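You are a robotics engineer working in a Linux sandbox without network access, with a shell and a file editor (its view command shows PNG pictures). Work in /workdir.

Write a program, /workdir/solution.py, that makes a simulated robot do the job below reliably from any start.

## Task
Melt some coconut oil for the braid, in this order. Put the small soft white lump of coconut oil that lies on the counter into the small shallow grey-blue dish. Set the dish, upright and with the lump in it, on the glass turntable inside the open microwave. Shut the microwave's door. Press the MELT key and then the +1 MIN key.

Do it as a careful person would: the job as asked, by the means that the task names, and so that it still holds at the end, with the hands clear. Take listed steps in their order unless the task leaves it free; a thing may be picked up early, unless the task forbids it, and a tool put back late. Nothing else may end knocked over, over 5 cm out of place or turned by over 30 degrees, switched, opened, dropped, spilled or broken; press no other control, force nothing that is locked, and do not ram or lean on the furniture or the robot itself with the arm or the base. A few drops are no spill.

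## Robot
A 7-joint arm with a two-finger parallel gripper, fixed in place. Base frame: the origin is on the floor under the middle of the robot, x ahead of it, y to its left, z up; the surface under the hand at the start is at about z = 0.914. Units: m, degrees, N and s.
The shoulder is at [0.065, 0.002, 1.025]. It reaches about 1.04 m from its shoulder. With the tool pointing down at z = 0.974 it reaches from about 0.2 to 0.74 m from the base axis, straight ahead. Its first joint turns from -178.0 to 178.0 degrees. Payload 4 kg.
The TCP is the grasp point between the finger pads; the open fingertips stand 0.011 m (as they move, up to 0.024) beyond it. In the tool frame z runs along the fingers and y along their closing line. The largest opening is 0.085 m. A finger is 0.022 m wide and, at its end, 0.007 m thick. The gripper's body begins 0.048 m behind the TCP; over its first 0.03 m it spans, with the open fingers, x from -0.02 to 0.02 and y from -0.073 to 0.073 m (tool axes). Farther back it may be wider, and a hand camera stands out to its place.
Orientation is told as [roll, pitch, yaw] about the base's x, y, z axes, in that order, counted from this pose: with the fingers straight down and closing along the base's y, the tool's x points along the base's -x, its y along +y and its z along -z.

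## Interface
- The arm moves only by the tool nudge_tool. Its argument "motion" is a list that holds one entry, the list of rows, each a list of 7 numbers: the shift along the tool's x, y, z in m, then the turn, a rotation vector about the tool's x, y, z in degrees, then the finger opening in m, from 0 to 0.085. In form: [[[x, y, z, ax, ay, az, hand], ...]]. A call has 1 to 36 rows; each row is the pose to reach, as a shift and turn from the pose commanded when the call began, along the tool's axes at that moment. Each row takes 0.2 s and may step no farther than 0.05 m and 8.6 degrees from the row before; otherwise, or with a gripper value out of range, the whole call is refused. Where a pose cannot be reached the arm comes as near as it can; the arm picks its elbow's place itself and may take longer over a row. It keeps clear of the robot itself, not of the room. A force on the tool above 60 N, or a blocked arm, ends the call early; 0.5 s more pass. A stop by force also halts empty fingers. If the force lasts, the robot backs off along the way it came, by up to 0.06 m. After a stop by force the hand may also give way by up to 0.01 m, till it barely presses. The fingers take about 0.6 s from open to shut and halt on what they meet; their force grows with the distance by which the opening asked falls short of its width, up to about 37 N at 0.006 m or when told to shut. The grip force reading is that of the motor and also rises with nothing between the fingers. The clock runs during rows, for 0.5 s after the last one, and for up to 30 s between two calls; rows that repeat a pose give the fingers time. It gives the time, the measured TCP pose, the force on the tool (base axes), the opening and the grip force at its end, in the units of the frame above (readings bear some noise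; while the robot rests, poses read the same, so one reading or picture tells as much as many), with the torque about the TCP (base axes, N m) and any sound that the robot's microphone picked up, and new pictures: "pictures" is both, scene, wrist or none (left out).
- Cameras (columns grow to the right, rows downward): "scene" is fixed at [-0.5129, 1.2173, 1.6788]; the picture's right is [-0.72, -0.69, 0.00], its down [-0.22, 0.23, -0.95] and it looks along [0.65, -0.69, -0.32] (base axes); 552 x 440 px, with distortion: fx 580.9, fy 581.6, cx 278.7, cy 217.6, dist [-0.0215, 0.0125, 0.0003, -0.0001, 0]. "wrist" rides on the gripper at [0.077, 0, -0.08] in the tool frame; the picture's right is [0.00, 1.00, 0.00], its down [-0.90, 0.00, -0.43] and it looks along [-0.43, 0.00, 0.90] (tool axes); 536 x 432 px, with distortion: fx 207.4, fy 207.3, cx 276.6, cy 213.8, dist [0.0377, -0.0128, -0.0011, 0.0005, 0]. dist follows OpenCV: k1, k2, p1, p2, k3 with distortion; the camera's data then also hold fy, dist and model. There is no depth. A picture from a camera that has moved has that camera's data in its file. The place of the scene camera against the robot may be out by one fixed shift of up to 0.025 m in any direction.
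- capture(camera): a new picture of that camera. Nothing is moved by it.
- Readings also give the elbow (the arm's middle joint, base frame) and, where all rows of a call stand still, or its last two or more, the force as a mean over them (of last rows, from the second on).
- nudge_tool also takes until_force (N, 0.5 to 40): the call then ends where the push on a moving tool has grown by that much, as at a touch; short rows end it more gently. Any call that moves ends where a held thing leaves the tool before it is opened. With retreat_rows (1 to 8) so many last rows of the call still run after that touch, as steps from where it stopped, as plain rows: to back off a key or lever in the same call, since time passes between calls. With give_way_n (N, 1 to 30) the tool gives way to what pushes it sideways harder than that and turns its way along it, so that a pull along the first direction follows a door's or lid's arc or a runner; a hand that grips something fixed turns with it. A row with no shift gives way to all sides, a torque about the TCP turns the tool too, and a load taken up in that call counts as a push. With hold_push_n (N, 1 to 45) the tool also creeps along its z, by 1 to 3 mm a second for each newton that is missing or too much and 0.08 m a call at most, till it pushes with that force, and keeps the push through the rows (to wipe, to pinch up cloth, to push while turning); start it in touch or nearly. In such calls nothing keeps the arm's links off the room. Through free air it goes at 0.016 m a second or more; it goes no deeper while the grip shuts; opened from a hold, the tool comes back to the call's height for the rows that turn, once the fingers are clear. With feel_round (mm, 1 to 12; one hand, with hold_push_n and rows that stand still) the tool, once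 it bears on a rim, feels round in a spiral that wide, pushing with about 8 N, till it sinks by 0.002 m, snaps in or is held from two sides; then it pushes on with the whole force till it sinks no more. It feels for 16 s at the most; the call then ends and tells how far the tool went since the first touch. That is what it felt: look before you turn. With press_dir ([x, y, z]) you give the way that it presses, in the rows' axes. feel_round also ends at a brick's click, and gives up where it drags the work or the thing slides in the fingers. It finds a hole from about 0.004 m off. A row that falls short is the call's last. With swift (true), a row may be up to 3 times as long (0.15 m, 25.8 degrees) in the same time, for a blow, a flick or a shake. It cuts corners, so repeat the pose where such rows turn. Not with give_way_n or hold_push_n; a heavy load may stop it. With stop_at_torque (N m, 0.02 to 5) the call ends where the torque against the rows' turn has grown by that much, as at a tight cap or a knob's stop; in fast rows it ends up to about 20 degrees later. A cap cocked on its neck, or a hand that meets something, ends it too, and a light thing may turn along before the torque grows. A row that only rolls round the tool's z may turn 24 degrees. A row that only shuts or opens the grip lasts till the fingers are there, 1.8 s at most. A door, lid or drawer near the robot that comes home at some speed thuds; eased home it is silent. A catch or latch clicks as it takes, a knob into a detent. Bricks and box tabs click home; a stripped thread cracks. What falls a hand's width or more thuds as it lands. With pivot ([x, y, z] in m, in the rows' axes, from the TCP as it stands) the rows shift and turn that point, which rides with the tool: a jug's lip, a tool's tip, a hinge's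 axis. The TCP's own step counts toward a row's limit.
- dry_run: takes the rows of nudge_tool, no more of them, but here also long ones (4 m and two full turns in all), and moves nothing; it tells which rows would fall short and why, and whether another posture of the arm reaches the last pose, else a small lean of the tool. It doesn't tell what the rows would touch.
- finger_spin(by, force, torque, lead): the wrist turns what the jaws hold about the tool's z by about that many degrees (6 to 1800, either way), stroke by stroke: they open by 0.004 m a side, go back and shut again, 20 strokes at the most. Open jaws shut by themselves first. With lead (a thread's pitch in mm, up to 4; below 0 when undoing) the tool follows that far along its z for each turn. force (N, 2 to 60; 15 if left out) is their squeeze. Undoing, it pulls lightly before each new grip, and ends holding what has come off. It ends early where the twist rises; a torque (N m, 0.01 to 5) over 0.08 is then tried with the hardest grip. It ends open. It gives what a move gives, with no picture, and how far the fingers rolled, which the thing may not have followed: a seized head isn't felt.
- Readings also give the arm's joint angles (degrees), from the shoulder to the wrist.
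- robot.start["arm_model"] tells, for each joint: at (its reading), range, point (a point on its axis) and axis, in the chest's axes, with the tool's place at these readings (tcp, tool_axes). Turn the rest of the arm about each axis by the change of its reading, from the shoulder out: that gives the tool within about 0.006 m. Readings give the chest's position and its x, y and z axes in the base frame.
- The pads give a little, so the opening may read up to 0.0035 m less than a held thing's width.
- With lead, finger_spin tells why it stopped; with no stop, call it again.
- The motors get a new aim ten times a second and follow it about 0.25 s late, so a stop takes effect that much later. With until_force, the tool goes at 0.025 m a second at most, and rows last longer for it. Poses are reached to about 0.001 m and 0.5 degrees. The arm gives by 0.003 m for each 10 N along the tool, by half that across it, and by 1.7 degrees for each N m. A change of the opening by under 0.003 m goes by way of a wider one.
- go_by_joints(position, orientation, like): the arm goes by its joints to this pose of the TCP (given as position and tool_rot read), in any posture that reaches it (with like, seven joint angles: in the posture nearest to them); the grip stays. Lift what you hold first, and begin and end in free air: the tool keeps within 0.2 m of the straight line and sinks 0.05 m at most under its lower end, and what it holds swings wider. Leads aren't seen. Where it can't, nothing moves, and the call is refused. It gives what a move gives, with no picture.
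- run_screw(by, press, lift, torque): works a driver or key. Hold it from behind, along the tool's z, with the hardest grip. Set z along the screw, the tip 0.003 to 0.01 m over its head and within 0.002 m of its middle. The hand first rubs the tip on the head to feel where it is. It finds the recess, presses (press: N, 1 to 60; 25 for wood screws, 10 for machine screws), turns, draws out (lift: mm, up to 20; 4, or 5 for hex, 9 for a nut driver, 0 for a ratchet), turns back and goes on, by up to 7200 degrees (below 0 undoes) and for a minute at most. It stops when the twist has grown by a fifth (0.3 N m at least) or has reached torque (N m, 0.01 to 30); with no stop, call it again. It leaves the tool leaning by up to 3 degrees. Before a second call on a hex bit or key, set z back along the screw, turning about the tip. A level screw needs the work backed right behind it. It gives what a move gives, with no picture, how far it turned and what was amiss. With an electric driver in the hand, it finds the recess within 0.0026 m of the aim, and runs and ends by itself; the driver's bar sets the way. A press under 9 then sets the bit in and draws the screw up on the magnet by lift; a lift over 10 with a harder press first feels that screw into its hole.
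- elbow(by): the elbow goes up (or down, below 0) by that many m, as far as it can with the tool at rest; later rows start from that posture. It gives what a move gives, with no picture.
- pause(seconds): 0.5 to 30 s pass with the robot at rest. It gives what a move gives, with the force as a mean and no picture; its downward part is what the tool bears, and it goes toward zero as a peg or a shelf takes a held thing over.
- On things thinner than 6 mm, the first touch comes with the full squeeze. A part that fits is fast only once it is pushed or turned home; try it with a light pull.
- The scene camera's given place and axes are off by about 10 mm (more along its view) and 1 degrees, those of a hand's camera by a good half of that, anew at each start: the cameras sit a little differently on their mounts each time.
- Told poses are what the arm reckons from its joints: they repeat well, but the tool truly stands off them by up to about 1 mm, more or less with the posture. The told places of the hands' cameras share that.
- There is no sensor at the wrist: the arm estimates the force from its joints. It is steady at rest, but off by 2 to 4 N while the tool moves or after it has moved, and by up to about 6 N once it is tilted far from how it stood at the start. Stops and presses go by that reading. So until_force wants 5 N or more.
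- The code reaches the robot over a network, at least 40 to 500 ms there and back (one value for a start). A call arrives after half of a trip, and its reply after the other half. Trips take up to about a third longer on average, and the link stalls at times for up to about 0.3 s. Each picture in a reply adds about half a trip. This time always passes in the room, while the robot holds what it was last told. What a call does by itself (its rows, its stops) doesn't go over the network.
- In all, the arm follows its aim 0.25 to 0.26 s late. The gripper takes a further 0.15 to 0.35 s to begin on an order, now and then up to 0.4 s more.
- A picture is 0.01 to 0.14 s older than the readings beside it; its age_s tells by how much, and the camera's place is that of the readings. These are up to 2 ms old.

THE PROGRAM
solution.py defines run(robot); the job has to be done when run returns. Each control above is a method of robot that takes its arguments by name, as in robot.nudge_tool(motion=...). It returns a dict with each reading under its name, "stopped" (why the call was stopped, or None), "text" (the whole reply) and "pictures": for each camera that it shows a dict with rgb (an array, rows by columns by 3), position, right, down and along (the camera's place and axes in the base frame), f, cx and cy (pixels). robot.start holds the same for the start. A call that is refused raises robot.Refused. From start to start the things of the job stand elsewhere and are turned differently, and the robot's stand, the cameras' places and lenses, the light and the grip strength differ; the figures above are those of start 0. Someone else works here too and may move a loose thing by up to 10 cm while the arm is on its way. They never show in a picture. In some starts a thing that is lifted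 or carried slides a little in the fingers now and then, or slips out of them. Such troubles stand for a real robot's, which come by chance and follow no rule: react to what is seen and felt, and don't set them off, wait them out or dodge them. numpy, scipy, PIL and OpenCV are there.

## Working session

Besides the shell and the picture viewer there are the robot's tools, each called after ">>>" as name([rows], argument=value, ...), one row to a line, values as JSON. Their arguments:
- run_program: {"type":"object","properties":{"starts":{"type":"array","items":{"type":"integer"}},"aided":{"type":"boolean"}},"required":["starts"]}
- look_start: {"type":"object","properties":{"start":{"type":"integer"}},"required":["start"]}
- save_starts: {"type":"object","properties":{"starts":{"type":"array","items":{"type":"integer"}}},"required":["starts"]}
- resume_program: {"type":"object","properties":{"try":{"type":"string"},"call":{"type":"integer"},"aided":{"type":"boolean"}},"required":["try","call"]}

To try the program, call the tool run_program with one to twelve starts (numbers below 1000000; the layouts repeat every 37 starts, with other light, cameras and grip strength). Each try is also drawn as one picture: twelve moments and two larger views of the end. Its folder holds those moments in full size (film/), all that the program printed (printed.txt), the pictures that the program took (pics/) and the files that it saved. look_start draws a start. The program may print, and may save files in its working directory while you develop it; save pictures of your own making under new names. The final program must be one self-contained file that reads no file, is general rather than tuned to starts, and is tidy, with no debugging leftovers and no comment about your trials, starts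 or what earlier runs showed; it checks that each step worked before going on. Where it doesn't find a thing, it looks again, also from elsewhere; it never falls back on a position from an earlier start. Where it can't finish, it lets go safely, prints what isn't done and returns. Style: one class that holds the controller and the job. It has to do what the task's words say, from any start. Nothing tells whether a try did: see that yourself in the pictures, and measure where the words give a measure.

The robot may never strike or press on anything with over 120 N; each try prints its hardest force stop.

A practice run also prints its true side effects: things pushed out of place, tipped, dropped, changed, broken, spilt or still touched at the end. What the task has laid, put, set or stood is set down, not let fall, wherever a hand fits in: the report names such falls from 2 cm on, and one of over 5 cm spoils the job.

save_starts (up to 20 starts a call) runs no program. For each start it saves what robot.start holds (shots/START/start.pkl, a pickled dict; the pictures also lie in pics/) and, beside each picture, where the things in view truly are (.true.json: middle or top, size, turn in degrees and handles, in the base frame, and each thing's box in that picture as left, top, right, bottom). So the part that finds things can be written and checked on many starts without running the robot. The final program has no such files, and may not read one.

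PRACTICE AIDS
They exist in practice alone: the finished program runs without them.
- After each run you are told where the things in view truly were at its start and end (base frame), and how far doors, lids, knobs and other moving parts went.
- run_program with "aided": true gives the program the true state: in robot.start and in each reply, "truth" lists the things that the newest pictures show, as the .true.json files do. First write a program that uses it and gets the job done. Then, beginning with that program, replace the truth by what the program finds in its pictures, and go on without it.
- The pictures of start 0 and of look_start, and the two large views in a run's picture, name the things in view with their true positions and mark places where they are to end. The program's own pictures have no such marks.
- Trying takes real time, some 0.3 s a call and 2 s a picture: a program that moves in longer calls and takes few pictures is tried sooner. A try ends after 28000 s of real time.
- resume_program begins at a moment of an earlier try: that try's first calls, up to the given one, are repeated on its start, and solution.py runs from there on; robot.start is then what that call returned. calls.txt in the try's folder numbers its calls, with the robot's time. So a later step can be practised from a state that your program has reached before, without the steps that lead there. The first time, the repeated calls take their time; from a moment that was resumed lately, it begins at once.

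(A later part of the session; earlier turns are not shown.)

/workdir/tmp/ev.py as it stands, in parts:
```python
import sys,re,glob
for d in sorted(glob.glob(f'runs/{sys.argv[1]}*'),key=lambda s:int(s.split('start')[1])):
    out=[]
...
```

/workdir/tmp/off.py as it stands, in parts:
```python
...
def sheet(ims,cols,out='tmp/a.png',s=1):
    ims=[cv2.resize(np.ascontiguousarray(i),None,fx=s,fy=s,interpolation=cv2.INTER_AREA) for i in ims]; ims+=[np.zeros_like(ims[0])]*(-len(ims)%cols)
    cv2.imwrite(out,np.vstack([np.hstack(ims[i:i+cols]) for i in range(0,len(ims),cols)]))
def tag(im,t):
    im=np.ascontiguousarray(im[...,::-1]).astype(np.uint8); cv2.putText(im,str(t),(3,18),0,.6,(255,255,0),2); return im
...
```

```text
truly, at the start (base frame, m): coconut oil lump middle [0.389, 0.247, 0.922]; melting dish middle [0.453, -0.006, 0.929], turned 137.0 degrees; plate glass top [1.007, -0.16, 0.96], turned -135.0 degrees; microwave door middle [0.87, 0.184, 1.055], turned to 80.0 degrees (shut 0.0, open 100.0); mug middle [0.538, 0.304, 0.961], turned 15.0 degrees; pizza key middle [0.707, -0.209, 1.092], slid to -0.0 (shut 0.0, open 0.002); potato key middle [0.722, -0.194, 1.092], slid to -0.0 (shut 0.0, open 0.002); plate key middle [0.722, -0.194, 1.078], slid to -0.0 (shut 0.0, open 0.002); thirty second key middle [0.722, -0.194, 1.05], slid to -0.0 (shut 0.0, open 0.002); popcorn key middle [0.737, -0.179, 1.092], slid to -0.0 (shut 0.0, open 0.002); six key middle [0.707, -0.209, 1.016], slid to -0.0 (shut 0.0, open 0.002); reheat key middle [0.737, -0.179, 1.064], slid to -0.0 (shut 0.0, open 0.002); two key middle [0.722, -0.194, 1.03], slid to -0.0 (shut 0.0, open 0.002); ten second key middle [0.737, -0.179, 1.05], slid to -0.0 (shut 0.0, open 0.002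); nine key middle [0.707, -0.209, 1.0], slid to -0.0 (shut 0.0, open 0.002); five key middle [0.722, -0.194, 1.016], slid to -0.0 (shut 0.0, open 0.002)
truly, at the end (base frame, m): melting dish middle [0.984, -0.135, 0.975], turned 161.0 degrees; microwave door middle [0.892, -0.043, 1.055], turned to -0.0 degrees (shut 0.0, open 100.0); melt key middle [0.707, -0.209, 1.064], slid to -0.0 (shut 0.0, open 0.002); one minute key middle [0.707, -0.209, 1.05], slid to -0.0 (shut 0.0, open 0.002); potato key middle [0.722, -0.194, 1.092], slid to -0.0 (shut 0.0, open 0.002); pizza key middle [0.707, -0.209, 1.092], slid to -0.0 (shut 0.0, open 0.002); plate key middle [0.722, -0.194, 1.078], slid to -0.0 (shut 0.0, open 0.002); veg key middle [0.707, -0.209, 1.078], slid to -0.0 (shut 0.0, open 0.002); popcorn key middle [0.737, -0.179, 1.092], slid to -0.0 (shut 0.0, open 0.002); soften key middle [0.722, -0.194, 1.064], slid to -0.0 (shut 0.0, open 0.002); drink key middle [0.737, -0.179, 1.078], slid to -0.0 (shut 0.0, open 0.002); reheat key middle [0.737, -0.179, 1.064], slid to -0.0 (shut 0.0, open 0.002); thirty second key middle [0.722, -0.194, 1.05], slid to -0.0 (shut 0.0, open 0.002); ten second key middle [0.737, -0.179, 1.05], slid to -0.0 (shut 0.0, open 0.002); two key middle [0.722, -0.194, 1.03], slid to -0.0 (shut 0.0, open 0.002); three key middle [0.707, -0.209, 1.03], slid to -0.0 (shut 0.0, open 0.002)
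truly, parts that move: microwave door turns from 0 (shut) to 100 (open) degrees: 80 at the start, -0 to 80 on the way, -0 at the end; pizza key slides from 0 (shut) to 2 (open) mm: -0 at the start, -0 to -0 on the way, -0 at the end; potato key slides from 0 (shut) to 2 (open) mm: -0 at the start, -0 to -0 on the way, -0 at the end; plate key slides from 0 (shut) to 2 (open) mm: -0 at the start, -0 to -0 on the way, -0 at the end; thirty second key slides from 0 (shut) to 2 (open) mm: -0 at the start, -0 to -0 on the way, -0 at the end; popcorn key slides from 0 (shut) to 2 (open) mm: -0 at the start, -0 to -0 on the way, -0 at the end; six key slides from 0 (shut) to 2 (open) mm: -0 at the start, -0 to -0 on the way, -0 at the end; reheat key slides from 0 (shut) to 2 (open) mm: -0 at the start, -0 to -0 on the way, -0 at the end

start 204: the program ran to its end; ended at 164 s after 72 calls; force stops 0; side effects: none; picture: runs/022_start204/film.png
truly, at the start (base frame, m): coconut oil lump middle [0.389, 0.247, 0.922]; melting dish middle [0.542, 0.095, 0.929], turned -135.0 degrees; plate glass top [1.007, -0.16, 0.96], turned -135.0 degrees; microwave door middle [0.87, 0.184, 1.055], turned to 80.0 degrees (shut 0.0, open 100.0); popcorn key middle [0.737, -0.179, 1.092], slid to -0.0 (shut 0.0, open 0.002); drink key middle [0.737, -0.179, 1.078], slid to -0.0 (shut 0.0, open 0.002); reheat key middle [0.737, -0.179, 1.064], slid to -0.0 (shut 0.0, open 0.002); ten second key middle [0.737, -0.179, 1.05], slid to -0.0 (shut 0.0, open 0.002); eight key middle [0.722, -0.194, 1.0], slid to -0.0 (shut 0.0, open 0.002); start key middle [0.707, -0.209, 0.985], slid to -0.0 (shut 0.0, open 0.002); four key middle [0.737, -0.179, 1.016],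 slid to -0.0 (shut 0.0, open 0.002); zero key middle [0.722, -0.194, 0.985], slid to -0.0 (shut 0.0, open 0.002); seven key middle [0.737, -0.179, 1.0], slid to -0.0 (shut 0.0, open 0.002); stop key middle [0.737, -0.179, 0.985], slid to -0.0 (shut 0.0, open 0.002); door release button middle [0.721, -0.193, 0.956], slid to -0.0 (shut 0.0, open 0.005); mug middle [0.644, 0.317, 0.961], turned 15.0 degrees
truly, at the end (base frame, m): coconut oil lump middle [0.98, -0.136, 0.976]; melting dish middle [0.979, -0.136, 0.975], turned -132.0 degrees; microwave door middle [0.892, -0.043, 1.055], turned to -0.0 degrees (shut 0.0, open 100.0); melt key middle [0.707, -0.209, 1.064], slid to -0.0 (shut 0.0, open 0.002); one minute key middle [0.707, -0.209, 1.05], slid to -0.0 (shut 0.0, open 0.002); pizza key middle [0.707, -0.209, 1.092], slid to -0.0 (shut 0.0, open 0.002); potato key middle [0.722, -0.194, 1.092], slid to -0.0 (shut 0.0, open 0.002); veg key middle [0.707, -0.209, 1.078], slid to -0.0 (shut 0.0, open 0.002); plate key middle [0.722, -0.194, 1.078], slid to -0.0 (shut 0.0, open 0.002); soften key middle [0.722, -0.194, 1.064], slid to -0.0 (shut 0.0, open 0.002); popcorn key middle [0.737, -0.179, 1.092], slid to -0.0 (shut 0.0, open 0.002); drink key middle [0.737, -0.179, 1.078], slid to -0.0 (shut 0.0, open 0.002); reheat key middle [0.737, -0.179, 1.064], slid to -0.0 (shut 0.0, open 0.002); thirty second key middle [0.722, -0.194, 1.05], slid to -0.0 (shut 0.0, open 0.002); ten second key middle [0.737, -0.179, 1.05], slid to -0.0 (shut 0.0, open 0.002); three key middle [0.707, -0.209, 1.03], slid to -0.0 (shut 0.0, open 0.002)
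truly, parts that move: microwave door turns from 0 (shut) to 100 (open) degrees: 80 at the start, -0 to 80 on the way, -0 at the end; popcorn key slides from 0 (shut) to 2 (open) mm: -0 at the start, -0 to -0 on the way, -0 at the end; drink key slides from 0 (shut) to 2 (open) mm: -0 at the start, -0 to -0 on the way, -0 at the end; reheat key slides from 0 (shut) to 2 (open) mm: -0 at the start, -0 to -0 on the way, -0 at the end; ten second key slides from 0 (shut) to 2 (open) mm: -0 at the start, -0 to -0 on the way, -0 at the end; eight key slides from 0 (shut) to 2 (open) mm: -0 at the start, -0 to -0 on the way, -0 at the end; start key slides from 0 (shut) to 2 (open) mm: -0 at the start, -0 to -0 on the way, -0 at the end; four key slides from 0 (shut) to 2 (open) mm: -0 at the start, -0 to -0 on the way, -0 at the end

start 205: the program ran to its end; ended at 167 s after 76 calls; force stops 0; side effects: none; picture: runs/022_start205/film.png
truly, at the start (base frame, m): coconut oil lump middle [0.389, 0.247, 0.922]; melting dish middle [0.482, 0.071, 0.929], turned 136.0 degrees; plate glass top [1.007, -0.16, 0.96], turned -135.0 degrees; microwave door middle [0.87, 0.184, 1.055], turned to 80.0 degrees (shut 0.0, open 100.0); melt key middle [0.707, -0.209, 1.064], slid to -0.0 (shut 0.0, open 0.002); veg key middle [0.707, -0.209, 1.078], slid to -0.0 (shut 0.0, open 0.002); potato key middle [0.722, -0.194, 1.092], slid to -0.0 (shut 0.0, open 0.002); mug middle [0.553, 0.319, 0.961], turned 15.0 degrees; plate key middle [0.722, -0.194, 1.078], slid to -0.0 (shut 0.0, open 0.002); soften key middle [0.722, -0.194, 1.064], slid to -0.0 (shut 0.0, open 0.002); thirty second key middle [0.722, -0.194, 1.05], slid to -0.0 (shut 0.0, open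 0.002); popcorn key middle [0.737, -0.179, 1.092], slid to -0.0 (shut 0.0, open 0.002); reheat key middle [0.737, -0.179, 1.064], slid to -0.0 (shut 0.0, open 0.002); ten second key middle [0.737, -0.179, 1.05], slid to -0.0 (shut 0.0, open 0.002); start key middle [0.707, -0.209, 0.985], slid to -0.0 (shut 0.0, open 0.002); stop key middle [0.737, -0.179, 0.985], slid to -0.0 (shut 0.0, open 0.002)
truly, at the end (base frame, m): melting dish middle [0.98, -0.135, 0.975], turned 167.0 degrees; microwave door middle [0.892, -0.043, 1.055], turned to -0.0 degrees (shut 0.0, open 100.0); melt key middle [0.707, -0.209, 1.064], slid to -0.0 (shut 0.0, open 0.002); one minute key middle [0.707, -0.209, 1.05], slid to -0.0 (shut 0.0, open 0.002); potato key middle [0.722, -0.194, 1.092], slid to -0.0 (shut 0.0, open 0.002); pizza key middle [0.707, -0.209, 1.092], slid to -0.0 (shut 0.0, open 0.002); plate key middle [0.722, -0.194, 1.078], slid to -0.0 (shut 0.0, open 0.002); veg key middle [0.707, -0.209, 1.078], slid to -0.0 (shut 0.0, open 0.002); soften key middle [0.722, -0.194, 1.064], slid to -0.0 (shut 0.0, open 0.002); popcorn key middle [0.737, -0.179, 1.092], slid to -0.0 (shut 0.0, open 0.002); drink key middle [0.737, -0.179, 1.078], slid to -0.0 (shut 0.0, open 0.002); reheat key middle [0.737, -0.179, 1.064], slid to -0.0 (shut 0.0, open 0.002); thirty second key middle [0.722, -0.194, 1.05], slid to -0.0 (shut 0.0, open 0.002); ten second key middle [0.737, -0.179, 1.05], slid to -0.0 (shut 0.0, open 0.002); two key middle [0.722, -0.194, 1.03], slid to -0.0 (shut 0.0, open 0.002); three key middle [0.707, -0.209, 1.03], slid to -0.0 (shut 0.0, open 0.002)
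truly, parts that move: microwave door turns from 0 (shut) to 100 (open) degrees: 80 at the start, -0 to 80 on the way, -0 at the end; melt key slides from 0 (shut) to 2 (open) mm: -0 at the start, -0 to 1.1 on the way, -0 at the end; veg key slides from 0 (shut) to 2 (open) mm: -0 at the start, -0 to -0 on the way, -0 at the end; potato key slides from 0 (shut) to 2 (open) mm: -0 at the start, -0 to -0 on the way, -0 at the end; plate key slides from 0 (shut) to 2 (open) mm: -0 at the start, -0 to -0 on the way, -0 at the end; soften key slides from 0 (shut) to 2 (open) mm: -0 at the start, -0 to -0 on the way, -0 at the end; thirty second key slides from 0 (shut) to 2 (open) mm: -0 at the start, -0 to -0 on the way, -0 at the end; popcorn key slides from 0 (shut) to 2 (open) mm: -0 at the start, -0 to -0 on the way, -0 at the end

start 206: the program ran to its end; ended at 334 s after 135 calls; force stops 0; side effects: none; picture: runs/022_start206/film.png
truly, at the start (base frame, m): coconut oil lump middle [0.5, -0.05, 0.922]; melting dish middle [0.454, -0.2, 0.929], turned 180.0 degrees; plate glass top [0.648, -0.775, 0.96], turned -180.0 degrees; microwave door middle [0.795, -0.436, 1.055], turned to 80.0 degrees (shut 0.0, open 100.0); melt key middle [0.403, -0.598, 1.064], slid to -0.0 (shut 0.0, open 0.002); one minute key middle [0.403, -0.598, 1.05], slid to -0.0 (shut 0.0, open 0.002); mug middle [0.685, -0.115, 0.961], turned -30.0 degrees; oil dish middle [0.684, 0.06, 0.937], turned 180.0 degrees; coconut oil lid middle [0.674, 0.2, 0.991], turned -90.0 degrees; coconut oil jar middle [0.674, 0.2, 0.954], turned -90.0 degrees; oil brush middle [0.774, -0.035, 0.918], turned -177.0 degrees
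truly, at the end (base frame, m): coconut oil lump middle [0.667, -0.738, 0.976]; melting dish middle [0.656, -0.734, 0.975], turned 179.0 degrees; microwave door middle [0.65, -0.611, 1.055], turned to -0.0 degrees (shut 0.0, open 100.0); melt key middle [0.403, -0.598, 1.064], slid to -0.0 (shut 0.0, open 0.002); one minute key middle [0.403, -0.598, 1.05], slid to -0.0 (shut 0.0, open 0.002); potato key middle [0.424, -0.598, 1.092], slid to -0.0 (shut 0.0, open 0.002); plate key middle [0.424, -0.598, 1.078], slid to -0.0 (shut 0.0, open 0.002); pizza key middle [0.403, -0.598, 1.092], slid to -0.0 (shut 0.0, open 0.002); veg key middle [0.403, -0.598, 1.078], slid to -0.0 (shut 0.0, open 0.002); popcorn key middle [0.445, -0.598, 1.092], slid to -0.0 (shut 0.0, open 0.002); drink key middle [0.445, -0.598, 1.078], slid to -0.0 (shut 0.0, open 0.002); soften key middle [0.424, -0.598, 1.064], slid to -0.0 (shut 0.0, open 0.002); reheat key middle [0.445, -0.598, 1.064], slid to -0.0 (shut 0.0, open 0.002); thirty second key middle [0.424, -0.598, 1.05], slid to -0.0 (shut 0.0, open 0.002); ten second key middle [0.445, -0.598, 1.05], slid to -0.0 (shut 0.0, open 0.002); two key middle [0.424, -0.598, 1.03], slid to -0.0 (shut 0.0, open 0.002)
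truly, parts that move: microwave door turns from 0 (shut) to 100 (open) degrees: 80 at the start, -0 to 80 on the way, -0 at the end; melt key slides from 0 (shut) to 2 (open) mm: -0 at the start, -0 to 1 on the way, -0 at the end; one minute key slides from 0 (shut) to 2 (open) mm: -0 at the start, -0 to 1 on the way, -0 at the end; pizza key slides from 0 (shut) to 2 (open) mm: -0 at the start, -0 to -0 on the way, -0 at the end; potato key slides from 0 (shut) to 2 (open) mm: -0 at the start, -0 to -0 on the way, -0 at the end; veg key slides from 0 (shut) to 2 (open) mm: -0 at the start, -0 to -0 on the way, -0 at the end; popcorn key slides from 0 (shut) to 2 (open) mm: -0 at the start, -0 to -0 on the way, -0 at the end; plate key slides from 0 (shut) to 2 (open) mm: -0 at the start, -0 to -0 on the way, -0 at the end

start 207: the program ran to its end; ended at 162 s after 72 calls; force stops 0; side effects: none; picture: runs/022_start207/film.png
truly, at the start (base frame, m): coconut oil lump middle [0.318, 0.389, 0.922]; melting dish middle [0.498, 0.161, 0.929], turned -45.0 degrees; plate glass top [0.936, -0.019, 0.96], turned -135.0 degrees; microwave door middle [0.8, 0.325, 1.055], turned to 80.0 degrees (shut 0.0, open 100.0); melt key middle [0.637, -0.067, 1.064], slid to -0.0 (shut 0.0, open 0.002); one minute key middle [0.637, -0.067, 1.05], slid to -0.0 (shut 0.0, open 0.002); plate key middle [0.652, -0.052, 1.078], slid to -0.0 (shut 0.0, open 0.002); reheat key middle [0.667, -0.037, 1.064], slid to -0.0 (shut 0.0, open 0.002); thirty second key middle [0.652, -0.052, 1.05], slid to -0.0 (shut 0.0, open 0.002); start key middle [0.636, -0.068, 0.985], slid to -0.0 (shut 0.0, open 0.002); stop key middle [0.666, -0.038, 0.985], slid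 to -0.0 (shut 0.0, open 0.002); door release button middle [0.65, -0.051, 0.956], slid to -0.0 (shut 0.0, open 0.005); mug middle [0.475, 0.454, 0.961], turned 15.0 degrees; microwave middle [0.904, -0.043, 1.049], turned -135.0 degrees
truly, at the end (base frame, m): coconut oil lump middle [0.921, 0.002, 0.976]; melting dish middle [0.907, 0.008, 0.975], turned -42.0 degrees; plate glass top [0.936, -0.019, 0.96], turned -136.0 degrees; microwave door middle [0.821, 0.098, 1.055], turned to -0.0 degrees (shut 0.0, open 100.0); melt key middle [0.637, -0.067, 1.064], slid to -0.0 (shut 0.0, open 0.002); one minute key middle [0.637, -0.067, 1.05], slid to -0.0 (shut 0.0, open 0.002); potato key middle [0.652, -0.052, 1.092], slid to -0.0 (shut 0.0, open 0.002); pizza key middle [0.637, -0.067, 1.092], slid to -0.0 (shut 0.0, open 0.002); plate key middle [0.652, -0.052, 1.078], slid to -0.0 (shut 0.0, open 0.002); veg key middle [0.637, -0.067, 1.078], slid to -0.0 (shut 0.0, open 0.002); popcorn key middle [0.667, -0.037, 1.092], slid to -0.0 (shut 0.0, open 0.002); soften key middle [0.652, -0.052, 1.064], slid to -0.0 (shut 0.0, open 0.002); drink key middle [0.667, -0.037, 1.078], slid to -0.0 (shut 0.0, open 0.002); reheat key middle [0.667, -0.037, 1.064], slid to -0.0 (shut 0.0, open 0.002); thirty second key middle [0.652, -0.052, 1.05], slid to -0.0 (shut 0.0, open 0.002); ten second key middle [0.666, -0.037, 1.05], slid to -0.0 (shut 0.0, open 0.002)
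truly, parts that move: microwave door turns from 0 (shut) to 100 (open) degrees: 80 at the start, -0 to 80 on the way, -0 at the end; melt key slides from 0 (shut) to 2 (open) mm: -0 at the start, -0 to 1 on the way, -0 at the end; one minute key slides from 0 (shut) to 2 (open) mm: -0 at the start, -0 to 1 on the way, -0 at the end; plate key slides from 0 (shut) to 2 (open) mm: -0 at the start, -0 to -0 on the way, -0 at the end; reheat key slides from 0 (shut) to 2 (open) mm: -0 at the start, -0 to -0 on the way, -0 at the end; thirty second key slides from 0 (shut) to 2 (open) mm: -0 at the start, -0 to -0 on the way, -0 at the end; start key slides from 0 (shut) to 2 (open) mm: -0 at the start, -0 to -0 on the way, -0 at the end; stop key slides from 0 (shut) to 2 (open) mm: -0 at the start, -0 to -0 on the way, -0 at the end

start 208: the program ran to its end; ended at 156 s after 77 calls; force stops 0; side effects: none; picture: runs/022_start208/film.png
truly, at the start (base frame, m): coconut oil lump middle [0.5, 0.05, 0.922]; melting dish middle [0.328, -0.178, 0.929], turned 0.0 degrees; plate glass top [0.648, -0.675, 0.96], turned -180.0 degrees; microwave door middle [0.795, -0.336, 1.055], turned to 80.0 degrees (shut 0.0, open 100.0); one minute key middle [0.403, -0.498, 1.05], slid to -0.0 (shut 0.0, open 0.002); mug middle [0.664, -0.015, 0.961], turned -30.0 degrees; oil dish middle [0.664, 0.16, 0.937], turned 180.0 degrees; oil brush middle [0.754, 0.065, 0.918], turned -177.0 degrees
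truly, at the end (base frame, m): coconut oil lump middle [0.656, -0.636, 0.976]; melting dish middle [0.65, -0.638, 0.975], turned 21.0 degrees; microwave door middle [0.65, -0.511, 1.055], turned to -0.0 degrees (shut 0.0, open 100.0); melt key middle [0.403, -0.498, 1.064], slid to -0.0 (shut 0.0, open 0.002); one minute key middle [0.403, -0.498, 1.05], slid to -0.0 (shut 0.0, open 0.002); potato key middle [0.424, -0.498, 1.092], slid to -0.0 (shut 0.0, open 0.002); pizza key middle [0.403, -0.498, 1.092], slid to -0.0 (shut 0.0, open 0.002); plate key middle [0.424, -0.498, 1.078], slid to -0.0 (shut 0.0, open 0.002); veg key middle [0.403, -0.498, 1.078], slid to -0.0 (shut 0.0, open 0.002); soften key middle [0.424, -0.498, 1.064], slid to -0.0 (shut 0.0, open 0.002); popcorn key middle [0.445, -0.498, 1.092], slid to -0.0 (shut 0.0, open 0.002); drink key middle [0.445, -0.498, 1.078], slid to -0.0 (shut 0.0, open 0.002); reheat key middle [0.445, -0.498, 1.064], slid to -0.0 (shut 0.0, open 0.002); thirty second key middle [0.424, -0.498, 1.05], slid to -0.0 (shut 0.0, open 0.002); ten second key middle [0.445, -0.498, 1.05], slid to -0.0 (shut 0.0, open 0.002); two key middle [0.424, -0.498, 1.03], slid to -0.0 (shut 0.0, open 0.002)
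truly, parts that move: microwave door turns from 0 (shut) to 100 (open) degrees: 80 at the start, -0 to 80 on the way, -0 at the end; one minute key slides from 0 (shut) to 2 (open) mm: -0 at the start, -0 to 1.1 on the way, -0 at the end; potato key slides from 0 (shut) to 2 (open) mm: -0 at the start, -0 to -0 on the way, -0 at the end; popcorn key slides from 0 (shut) to 2 (open) mm: -0 at the start, -0 to -0 on the way, -0 at the end; drink key slides from 0 (shut) to 2 (open) mm: -0 at the start, -0 to -0 on the way, -0 at the end; reheat key slides from 0 (shut) to 2 (open) mm: -0 at the start, -0 to -0 on the way, -0 at the end; ten second key slides from 0 (shut) to 2 (open) mm: -0 at the start, -0 to -0 on the way, -0 at the end; seven key slides from 0 (shut) to 2 (open) mm: -0 at the start, -0 to -0 on the way, -0 at the end

start 209: the program ran to its end; ended at 153 s after 73 calls; force stops 0; side effects: none; picture: runs/022_start209/film.png
truly, at the start (base frame, m): coconut oil lump middle [0.389, 0.247, 0.922]; melting dish middle [0.578, 0.066, 0.929], turned -136.0 degrees; plate glass top [1.007, -0.16, 0.96], turned -135.0 degrees; microwave door middle [0.87, 0.184, 1.055], turned to 80.0 degrees (shut 0.0, open 100.0); melt key middle [0.707, -0.209, 1.064], slid to -0.0 (shut 0.0, open 0.002); one minute key middle [0.707, -0.209, 1.05], slid to -0.0 (shut 0.0, open 0.002); mug middle [0.513, 0.28, 0.961], turned 15.0 degrees; pizza key middle [0.707, -0.209, 1.092], slid to -0.0 (shut 0.0, open 0.002); veg key middle [0.707, -0.209, 1.078], slid to -0.0 (shut 0.0, open 0.002); plate key middle [0.722, -0.194, 1.078], slid to -0.0 (shut 0.0, open 0.002); soften key middle [0.722, -0.194, 1.064], slid to -0.0 (shut 0.0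, open 0.002); three key middle [0.707, -0.209, 1.03], slid to -0.0 (shut 0.0, open 0.002); thirty second key middle [0.722, -0.194, 1.05], slid to -0.0 (shut 0.0, open 0.002); six key middle [0.707, -0.209, 1.016], slid to -0.0 (shut 0.0, open 0.002); reheat key middle [0.737, -0.179, 1.064], slid to -0.0 (shut 0.0, open 0.002); two key middle [0.722, -0.194, 1.03], slid to -0.0 (shut 0.0, open 0.002)
truly, at the end (base frame, m): coconut oil lump middle [0.985, -0.131, 0.976]; melting dish middle [0.981, -0.134, 0.975], turned -132.0 degrees; microwave door middle [0.892, -0.043, 1.055], turned to -0.0 degrees (shut 0.0, open 100.0); melt key middle [0.707, -0.209, 1.064], slid to -0.0 (shut 0.0, open 0.002); one minute key middle [0.707, -0.209, 1.05], slid to -0.0 (shut 0.0, open 0.002); potato key middle [0.722, -0.194, 1.092], slid to -0.0 (shut 0.0, open 0.002); pizza key middle [0.707, -0.209, 1.092], slid to -0.0 (shut 0.0, open 0.002); plate key middle [0.722, -0.194, 1.078], slid to -0.0 (shut 0.0, open 0.002); veg key middle [0.707, -0.209, 1.078], slid to -0.0 (shut 0.0, open 0.002); soften key middle [0.722, -0.194, 1.064], slid to -0.0 (shut 0.0, open 0.002); popcorn key middle [0.737, -0.179, 1.092], slid to -0.0 (shut 0.0, open 0.002); drink key middle [0.737, -0.179, 1.078], slid to -0.0 (shut 0.0, open 0.002); reheat key middle [0.737, -0.179, 1.064], slid to -0.0 (shut 0.0, open 0.002); thirty second key middle [0.722, -0.194, 1.05], slid to -0.0 (shut 0.0, open 0.002); ten second key middle [0.737, -0.179, 1.05], slid to -0.0 (shut 0.0, open 0.002); two key middle [0.722, -0.194, 1.03], slid to -0.0 (shut 0.0, open 0.002)
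truly, parts that move: microwave door turns from 0 (shut) to 100 (open) degrees: 80 at the start, -0 to 80 on the way, -0 at the end; melt key slides from 0 (shut) to 2 (open) mm: -0 at the start, -0 to 1 on the way, -0 at the end; one minute key slides from 0 (shut) to 2 (open) mm: -0 at the start, -0 to 1 on the way, -0 at the end; pizza key slides from 0 (shut) to 2 (open) mm: -0 at the start, -0 to -0 on the way, -0 at the end; veg key slides from 0 (shut) to 2 (open) mm: -0 at the start, -0 to -0 on the way, -0 at the end; plate key slides from 0 (shut) to 2 (open) mm: -0 at the start, -0 to -0 on the way, -0 at the end; soften key slides from 0 (shut) to 2 (open) mm: -0 at the start, -0 to -0 on the way, -0 at the end; three key slides from 0 (shut) to 2 (open) mm: -0 at the start, -0 to -0 on the way, -0 at the end

start 210: the program ran to its end; ended at 168 s after 75 calls; force stops 0; side effects: none; picture: runs/022_start210/film.png
truly, at the start (base frame, m): coconut oil lump middle [0.389, 0.247, 0.922]; melting dish middle [0.546, 0.091, 0.929], turned -135.0 degrees; plate glass top [1.007, -0.16, 0.96], turned -135.0 degrees; microwave door middle [0.87, 0.184, 1.055], turned to 80.0 degrees (shut 0.0, open 100.0); melt key middle [0.707, -0.209, 1.064], slid to -0.0 (shut 0.0, open 0.002); one minute key middle [0.707, -0.209, 1.05], slid to -0.0 (shut 0.0, open 0.002); pizza key middle [0.707, -0.209, 1.092], slid to -0.0 (shut 0.0, open 0.002); veg key middle [0.707, -0.209, 1.078], slid to -0.0 (shut 0.0, open 0.002); popcorn key middle [0.737, -0.179, 1.092], slid to -0.0 (shut 0.0, open 0.002); drink key middle [0.737, -0.179, 1.078], slid to -0.0 (shut 0.0, open 0.002); reheat key middle [0.737, -0.179, 1.064], slid to -0.0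 (shut 0.0, open 0.002); ten second key middle [0.737, -0.179, 1.05], slid to -0.0 (shut 0.0, open 0.002); start key middle [0.707, -0.209, 0.985], slid to -0.0 (shut 0.0, open 0.002); stop key middle [0.737, -0.179, 0.985], slid to -0.0 (shut 0.0, open 0.002); door release button middle [0.721, -0.193, 0.956], slid to -0.0 (shut 0.0, open 0.005); mug middle [0.648, 0.313, 0.961], turned 15.0 degrees
truly, at the end (base frame, m): coconut oil lump middle [0.99, -0.144, 0.976]; melting dish middle [0.978, -0.134, 0.975], turned -143.0 degrees; microwave door middle [0.892, -0.043, 1.055], turned to -0.0 degrees (shut 0.0, open 100.0); melt key middle [0.707, -0.209, 1.064], slid to -0.0 (shut 0.0, open 0.002); one minute key middle [0.707, -0.209, 1.05], slid to -0.0 (shut 0.0, open 0.002); potato key middle [0.722, -0.194, 1.092], slid to -0.0 (shut 0.0, open 0.002); pizza key middle [0.707, -0.209, 1.092], slid to -0.0 (shut 0.0, open 0.002); plate key middle [0.722, -0.194, 1.078], slid to -0.0 (shut 0.0, open 0.002); veg key middle [0.707, -0.209, 1.078], slid to -0.0 (shut 0.0, open 0.002); popcorn key middle [0.737, -0.179, 1.092], slid to -0.0 (shut 0.0, open 0.002); soften key middle [0.722, -0.194, 1.064], slid to -0.0 (shut 0.0, open 0.002); drink key middle [0.737, -0.179, 1.078], slid to -0.0 (shut 0.0, open 0.002); reheat key middle [0.737, -0.179, 1.064], slid to -0.0 (shut 0.0, open 0.002); thirty second key middle [0.722, -0.194, 1.05], slid to -0.0 (shut 0.0, open 0.002); ten second key middle [0.737, -0.179, 1.05], slid to -0.0 (shut 0.0, open 0.002); two key middle [0.722, -0.194, 1.03], slid to -0.0 (shut 0.0, open 0.002)
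truly, parts that move: microwave door turns from 0 (shut) to 100 (open) degrees: 80 at the start, -0 to 80 on the way, -0 at the end; melt key slides from 0 (shut) to 2 (open) mm: -0 at the start, -0 to 1 on the way, -0 at the end; one minute key slides from 0 (shut) to 2 (open) mm: -0 at the start, -0 to 1 on the way, -0 at the end; pizza key slides from 0 (shut) to 2 (open) mm: -0 at the start, -0 to -0 on the way, -0 at the end; veg key slides from 0 (shut) to 2 (open) mm: -0 at the start, -0 to -0 on the way, -0 at the end; popcorn key slides from 0 (shut) to 2 (open) mm: -0 at the start, -0 to -0 on the way, -0 at the end; drink key slides from 0 (shut) to 2 (open) mm: -0 at the start, -0 to -0 on the way, -0 at the end; reheat key slides from 0 (shut) to 2 (open) mm: -0 at the start, -0 to -0 on the way, -0 at the end

start 211: the program ran to its end; ended at 158 s after 71 calls; force stops 0; side effects: none; picture: runs/022_start211/film.png
truly, at the start (base frame, m): coconut oil lump middle [0.389, 0.247, 0.922]; melting dish middle [0.438, 0.085, 0.929], turned -135.0 degrees; plate glass top [1.007, -0.16, 0.96], turned -135.0 degrees; microwave door middle [0.87, 0.184, 1.055], turned to 80.0 degrees (shut 0.0, open 100.0); melt key middle [0.707, -0.209, 1.064], slid to -0.0 (shut 0.0, open 0.002); one minute key middle [0.707, -0.209, 1.05], slid to -0.0 (shut 0.0, open 0.002); mug middle [0.541, 0.308, 0.961], turned 15.0 degrees; pizza key middle [0.707, -0.209, 1.092], slid to -0.0 (shut 0.0, open 0.002); veg key middle [0.707, -0.209, 1.078], slid to -0.0 (shut 0.0, open 0.002); potato key middle [0.722, -0.194, 1.092], slid to -0.0 (shut 0.0, open 0.002); plate key middle [0.722, -0.194, 1.078], slid to -0.0 (shut 0.0, open 0.002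); soften key middle [0.722, -0.194, 1.064], slid to -0.0 (shut 0.0, open 0.002); thirty second key middle [0.722, -0.194, 1.05], slid to -0.0 (shut 0.0, open 0.002); popcorn key middle [0.737, -0.179, 1.092], slid to -0.0 (shut 0.0, open 0.002); drink key middle [0.737, -0.179, 1.078], slid to -0.0 (shut 0.0, open 0.002); reheat key middle [0.737, -0.179, 1.064], slid to -0.0 (shut 0.0, open 0.002)
truly, at the end (base frame, m): coconut oil lump middle [0.997, -0.138, 0.976]; melting dish middle [0.982, -0.135, 0.975], turned -119.0 degrees; microwave door middle [0.892, -0.043, 1.055], turned to -0.0 degrees (shut 0.0, open 100.0); melt key middle [0.707, -0.209, 1.064], slid to -0.0 (shut 0.0, open 0.002); one minute key middle [0.707, -0.209, 1.05], slid to -0.0 (shut 0.0, open 0.002); potato key middle [0.722, -0.194, 1.092], slid to -0.0 (shut 0.0, open 0.002); pizza key middle [0.707, -0.209, 1.092], slid to -0.0 (shut 0.0, open 0.002); plate key middle [0.722, -0.194, 1.078], slid to -0.0 (shut 0.0, open 0.002); veg key middle [0.707, -0.209, 1.078], slid to -0.0 (shut 0.0, open 0.002); popcorn key middle [0.737, -0.179, 1.092], slid to -0.0 (shut 0.0, open 0.002); soften key middle [0.722, -0.194, 1.064], slid to -0.0 (shut 0.0, open 0.002); drink key middle [0.737, -0.179, 1.078], slid to -0.0 (shut 0.0, open 0.002); reheat key middle [0.737, -0.179, 1.064], slid to -0.0 (shut 0.0, open 0.002); thirty second key middle [0.722, -0.194, 1.05], slid to -0.0 (shut 0.0, open 0.002); ten second key middle [0.737, -0.179, 1.05], slid to -0.0 (shut 0.0, open 0.002); two key middle [0.722, -0.194, 1.03], slid to -0.0 (shut 0.0, open 0.002)
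truly, parts that move: microwave door turns from 0 (shut) to 100 (open) degrees: 80 at the start, -0 to 80 on the way, -0 at the end; melt key slides from 0 (shut) to 2 (open) mm: -0 at the start, -0 to 1.1 on the way, -0 at the end; one minute key slides from 0 (shut) to 2 (open) mm: -0 at the start, -0 to 1.1 on the way, -0 at the end; pizza key slides from 0 (shut) to 2 (open) mm: -0 at the start, -0 to -0 on the way, -0 at the end; veg key slides from 0 (shut) to 2 (open) mm: -0 at the start, -0 to -0 on the way, -0 at the end; potato key slides from 0 (shut) to 2 (open) mm: -0 at the start, -0 to -0 on the way, -0 at the end; plate key slides from 0 (shut) to 2 (open) mm: -0 at the start, -0 to -0 on the way, -0 at the end; soften key slides from 0 (shut) to 2 (open) mm: -0 at the start, -0 to -0 on the way, -0 at the end
```

```bash
cd /workdir && for d in runs/022_*; do echo "$d: $(cat $d/printed.txt | wc -c) $(ls $d/pics/*.png | wc -l)"; done; ls runs/022_start206/pics | head -50 | tr '\n' ' '; ls runs/022_start206/film; cut -c1-150 runs/022_start206/calls.txt | head -12; cat runs/022_start206/printed.txt
```

```text
runs/022_start200: 0 23
runs/022_start201: 0 23
runs/022_start202: 0 26
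runs/022_start203: 0 23
runs/022_start204: 0 23
runs/022_start205: 0 25
runs/022_start206: 0 41
runs/022_start207: 0 23
runs/022_start208: 0 25
runs/022_start209: 0 23
runs/022_start210: 0 24
runs/022_start211: 0 23
000_scene.json 000_scene.png 000_wrist.json 000_wrist.png 001_wrist.json 001_wrist.png 006_wrist.json 006_wrist.png 009_wrist.json 009_wrist.png 012_wrist.json 012_wrist.png 014_wrist.json 014_wrist.png 017_wrist.json 017_wrist.png 020_wrist.json 020_wrist.png 022_wrist.json 022_wrist.png 025_wrist.json 025_wrist.png 028_wrist.json 028_wrist.png 030_wrist.json 030_wrist.png 038_wrist.json 038_wrist.png 045_wrist.json 045_wrist.png 047_wrist.json 047_wrist.png 050_wrist.json 050_wrist.png 056_wrist.json 056_wrist.png 064_wrist.json 064_wrist.png 066_wrist.json 066_wrist.png 069_wrist.json 069_wrist.png 074_wrist.json 074_wrist.png 080_wrist.json 080_wrist.png 083_wrist.json 083_wrist.png 085_wrist.json 085_wrist.png 00_0s.png
01_25s.png
02_45s.png
03_74s.png
04_95s.png
05_112s.png
06_134s.png
07_163s.png
08_195s.png
09_247s.png
10_295s.png
11_334s.png
1 0.3 s capture
2 3.2 s nudge_tool
3 13.2 s go_by_joints
4 15.1 s nudge_tool
5 15.6 s capture
6 19.2 s nudge_tool
7 19.6 s capture
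8 25.0 s nudge_tool
9 25.5 s capture
10 28.9 s nudge_tool
11 29.4 s capture
12 34.8 s nudge_tool
```

View /workdir/runs/022_start206/film.png

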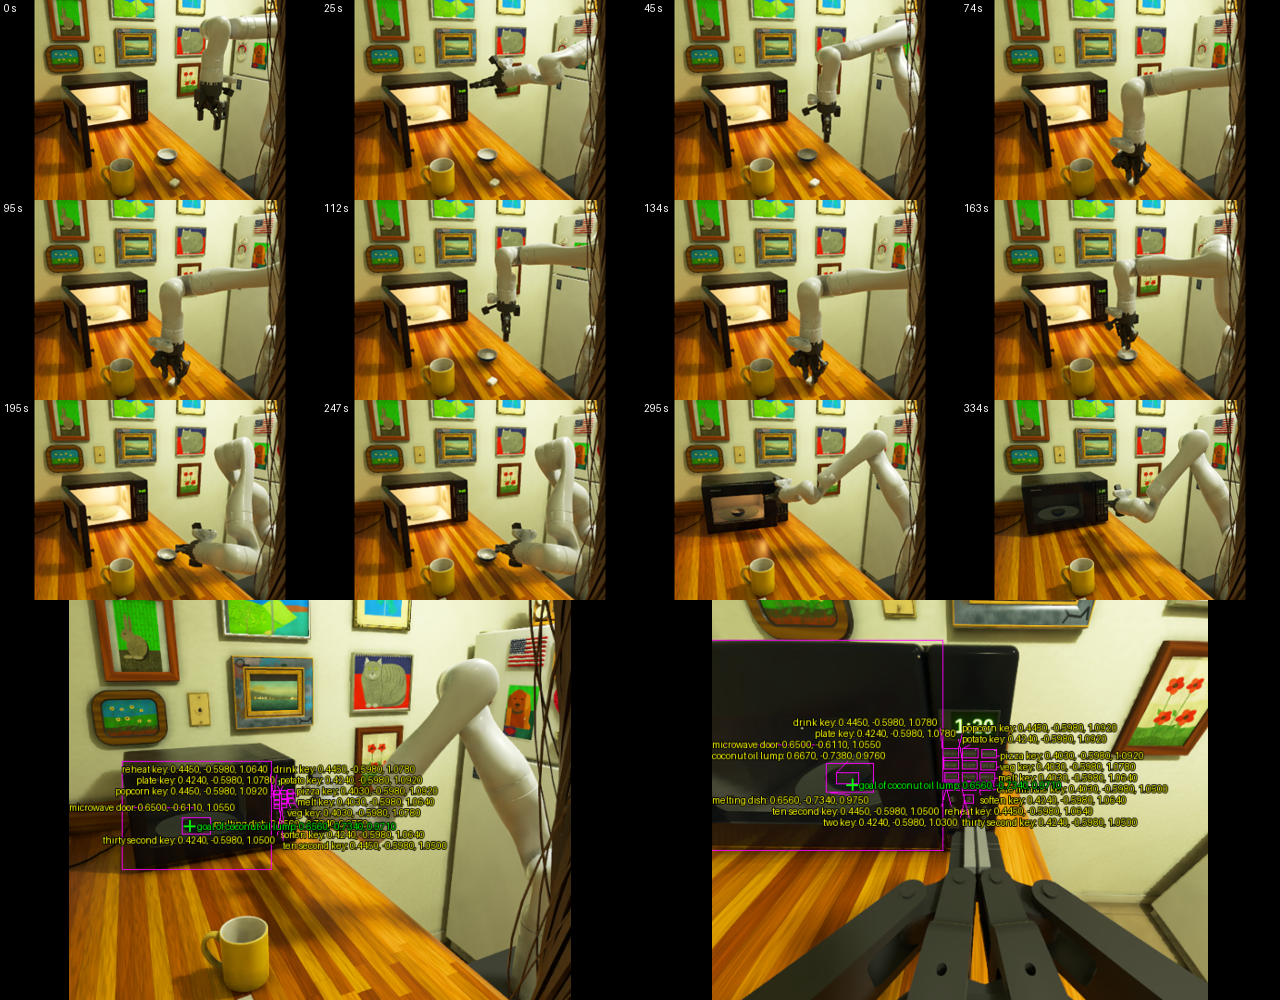

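```bash
cd /workdir && cat > tmp/pics.py <<'EOF'
import sys,glob,os
from off import *
d=sys.argv[1]; a,b=int(sys.argv[2]),int(sys.argv[3])
fs=[f for f in sorted(glob.glob(f'runs/{d}/pics/*_wrist.png')) if a<=int(os.path.basename(f)[:3])<=b]
T={int(l.split()[0]):l.split()[1] for l in open(f'runs/{d}/calls.txt')}
sheet([tag(cv2.imread(f)[...,::-1],f'{os.path.basename(f)[:3]} {T.get(int(os.path.basename(f)[:3]))}s') for f in fs],5,s=.5)
EOF
cat > tmp/ends.py <<'EOF'
# for each try: cavity crop and the four display crops
import sys,glob,os,json
from off import *
rows=[]
for d in sorted(glob.glob(f'runs/{sys.argv[1]}*'),key=lambda s:int(s.split('start')[1])):
    fs=sorted(glob.glob(d+'/pics/*_wrist.png'))
    ims=[cv2.imread(f) for f in fs[-7:]]
    cav=max(ims[:-4],key=lambda im:im[60:220,180:380].mean())
    tile=np.zeros((250,330,3),np.uint8)
    tile[:190]=cv2.resize(cav[150:245,195:360],(330,190),interpolation=cv2.INTER_CUBIC)
    for i,im in enumerate(ims[-4:]): tile[190:,82*i:82*i+82]=cv2.resize(im[40:150,200:350],(82,60),interpolation=cv2.INTER_AREA)
    cv2.putText(tile,d.split('start')[1],(3,18),0,.6,(255,0,0),2); rows.append(tile)
sheet(rows,4,'tmp/b.png')
EOF
python3 tmp/pics.py 022_start206 20 105; python3 tmp/ends.py 022
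```

```text
(no output)
```

View /workdir/tmp/a.png

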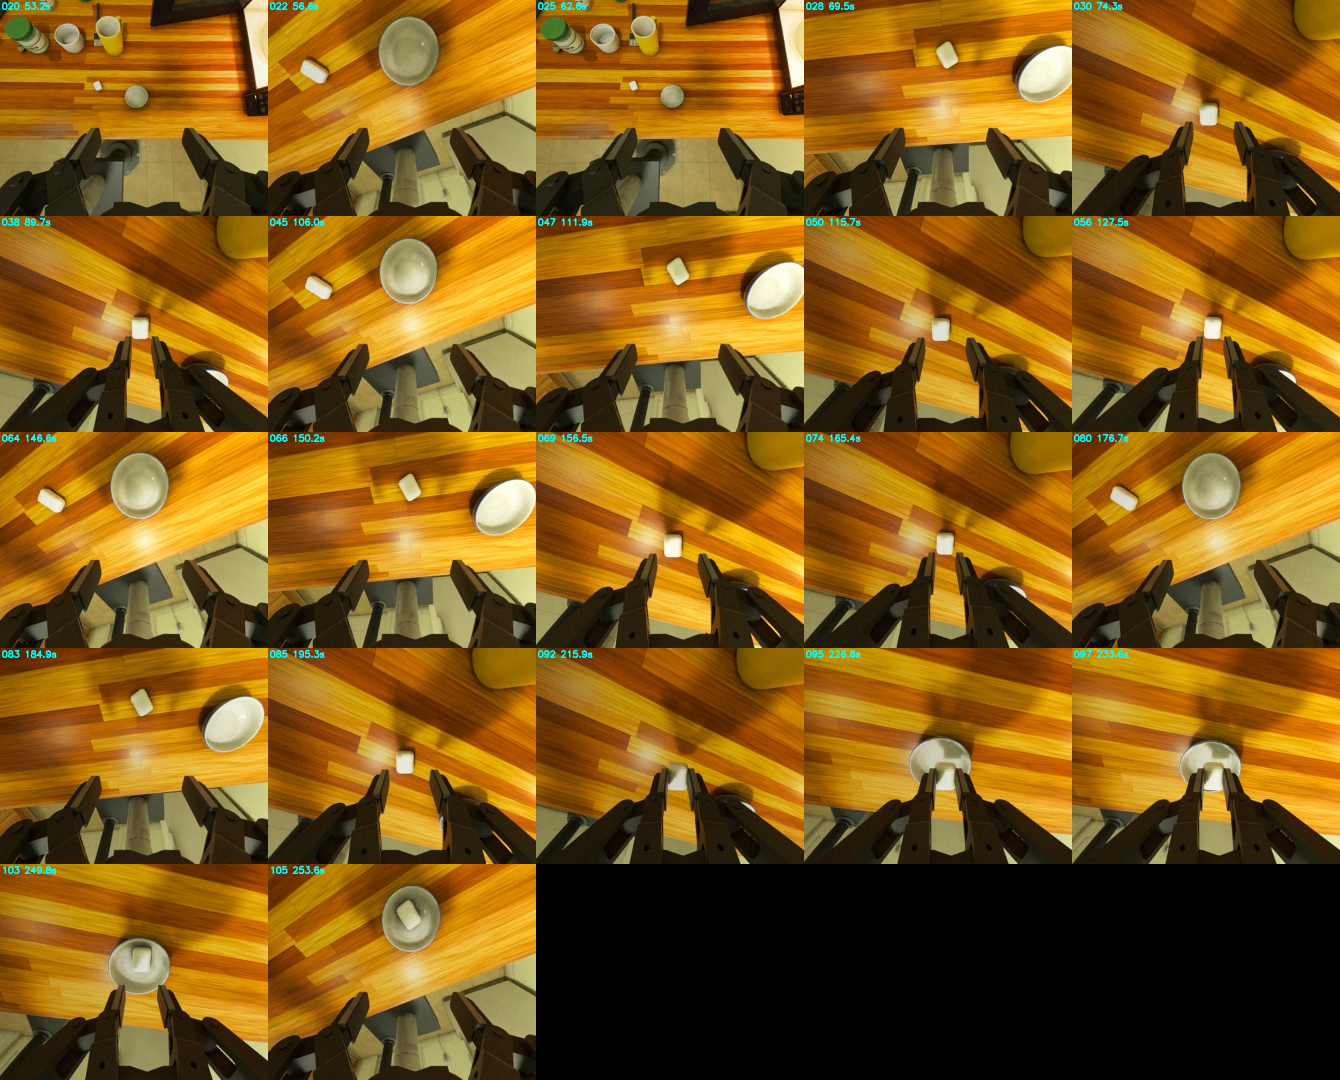

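View /workdir/tmp/b.png

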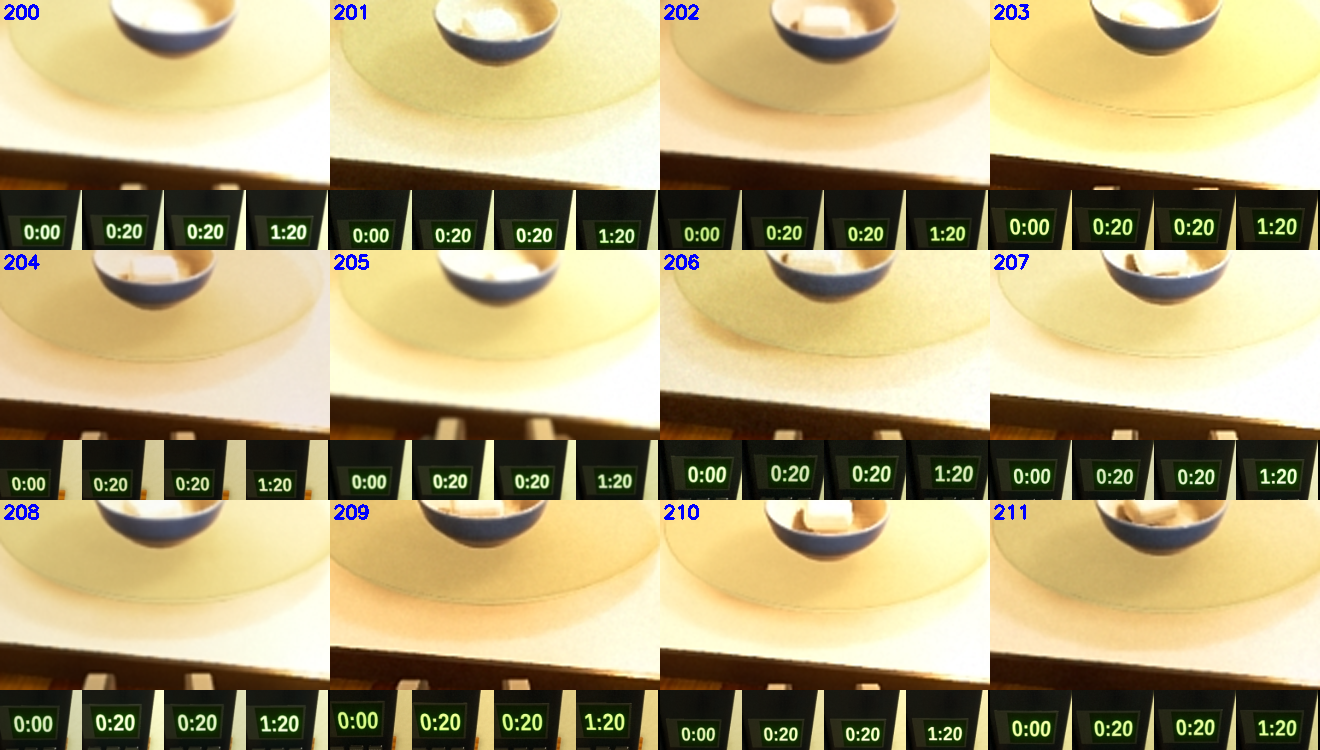

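```bash
cd /workdir && cp solution.py dev/final_022.py && cat dev/core.py dev/wrap.py > solution.py
```

```text
(no output)
```

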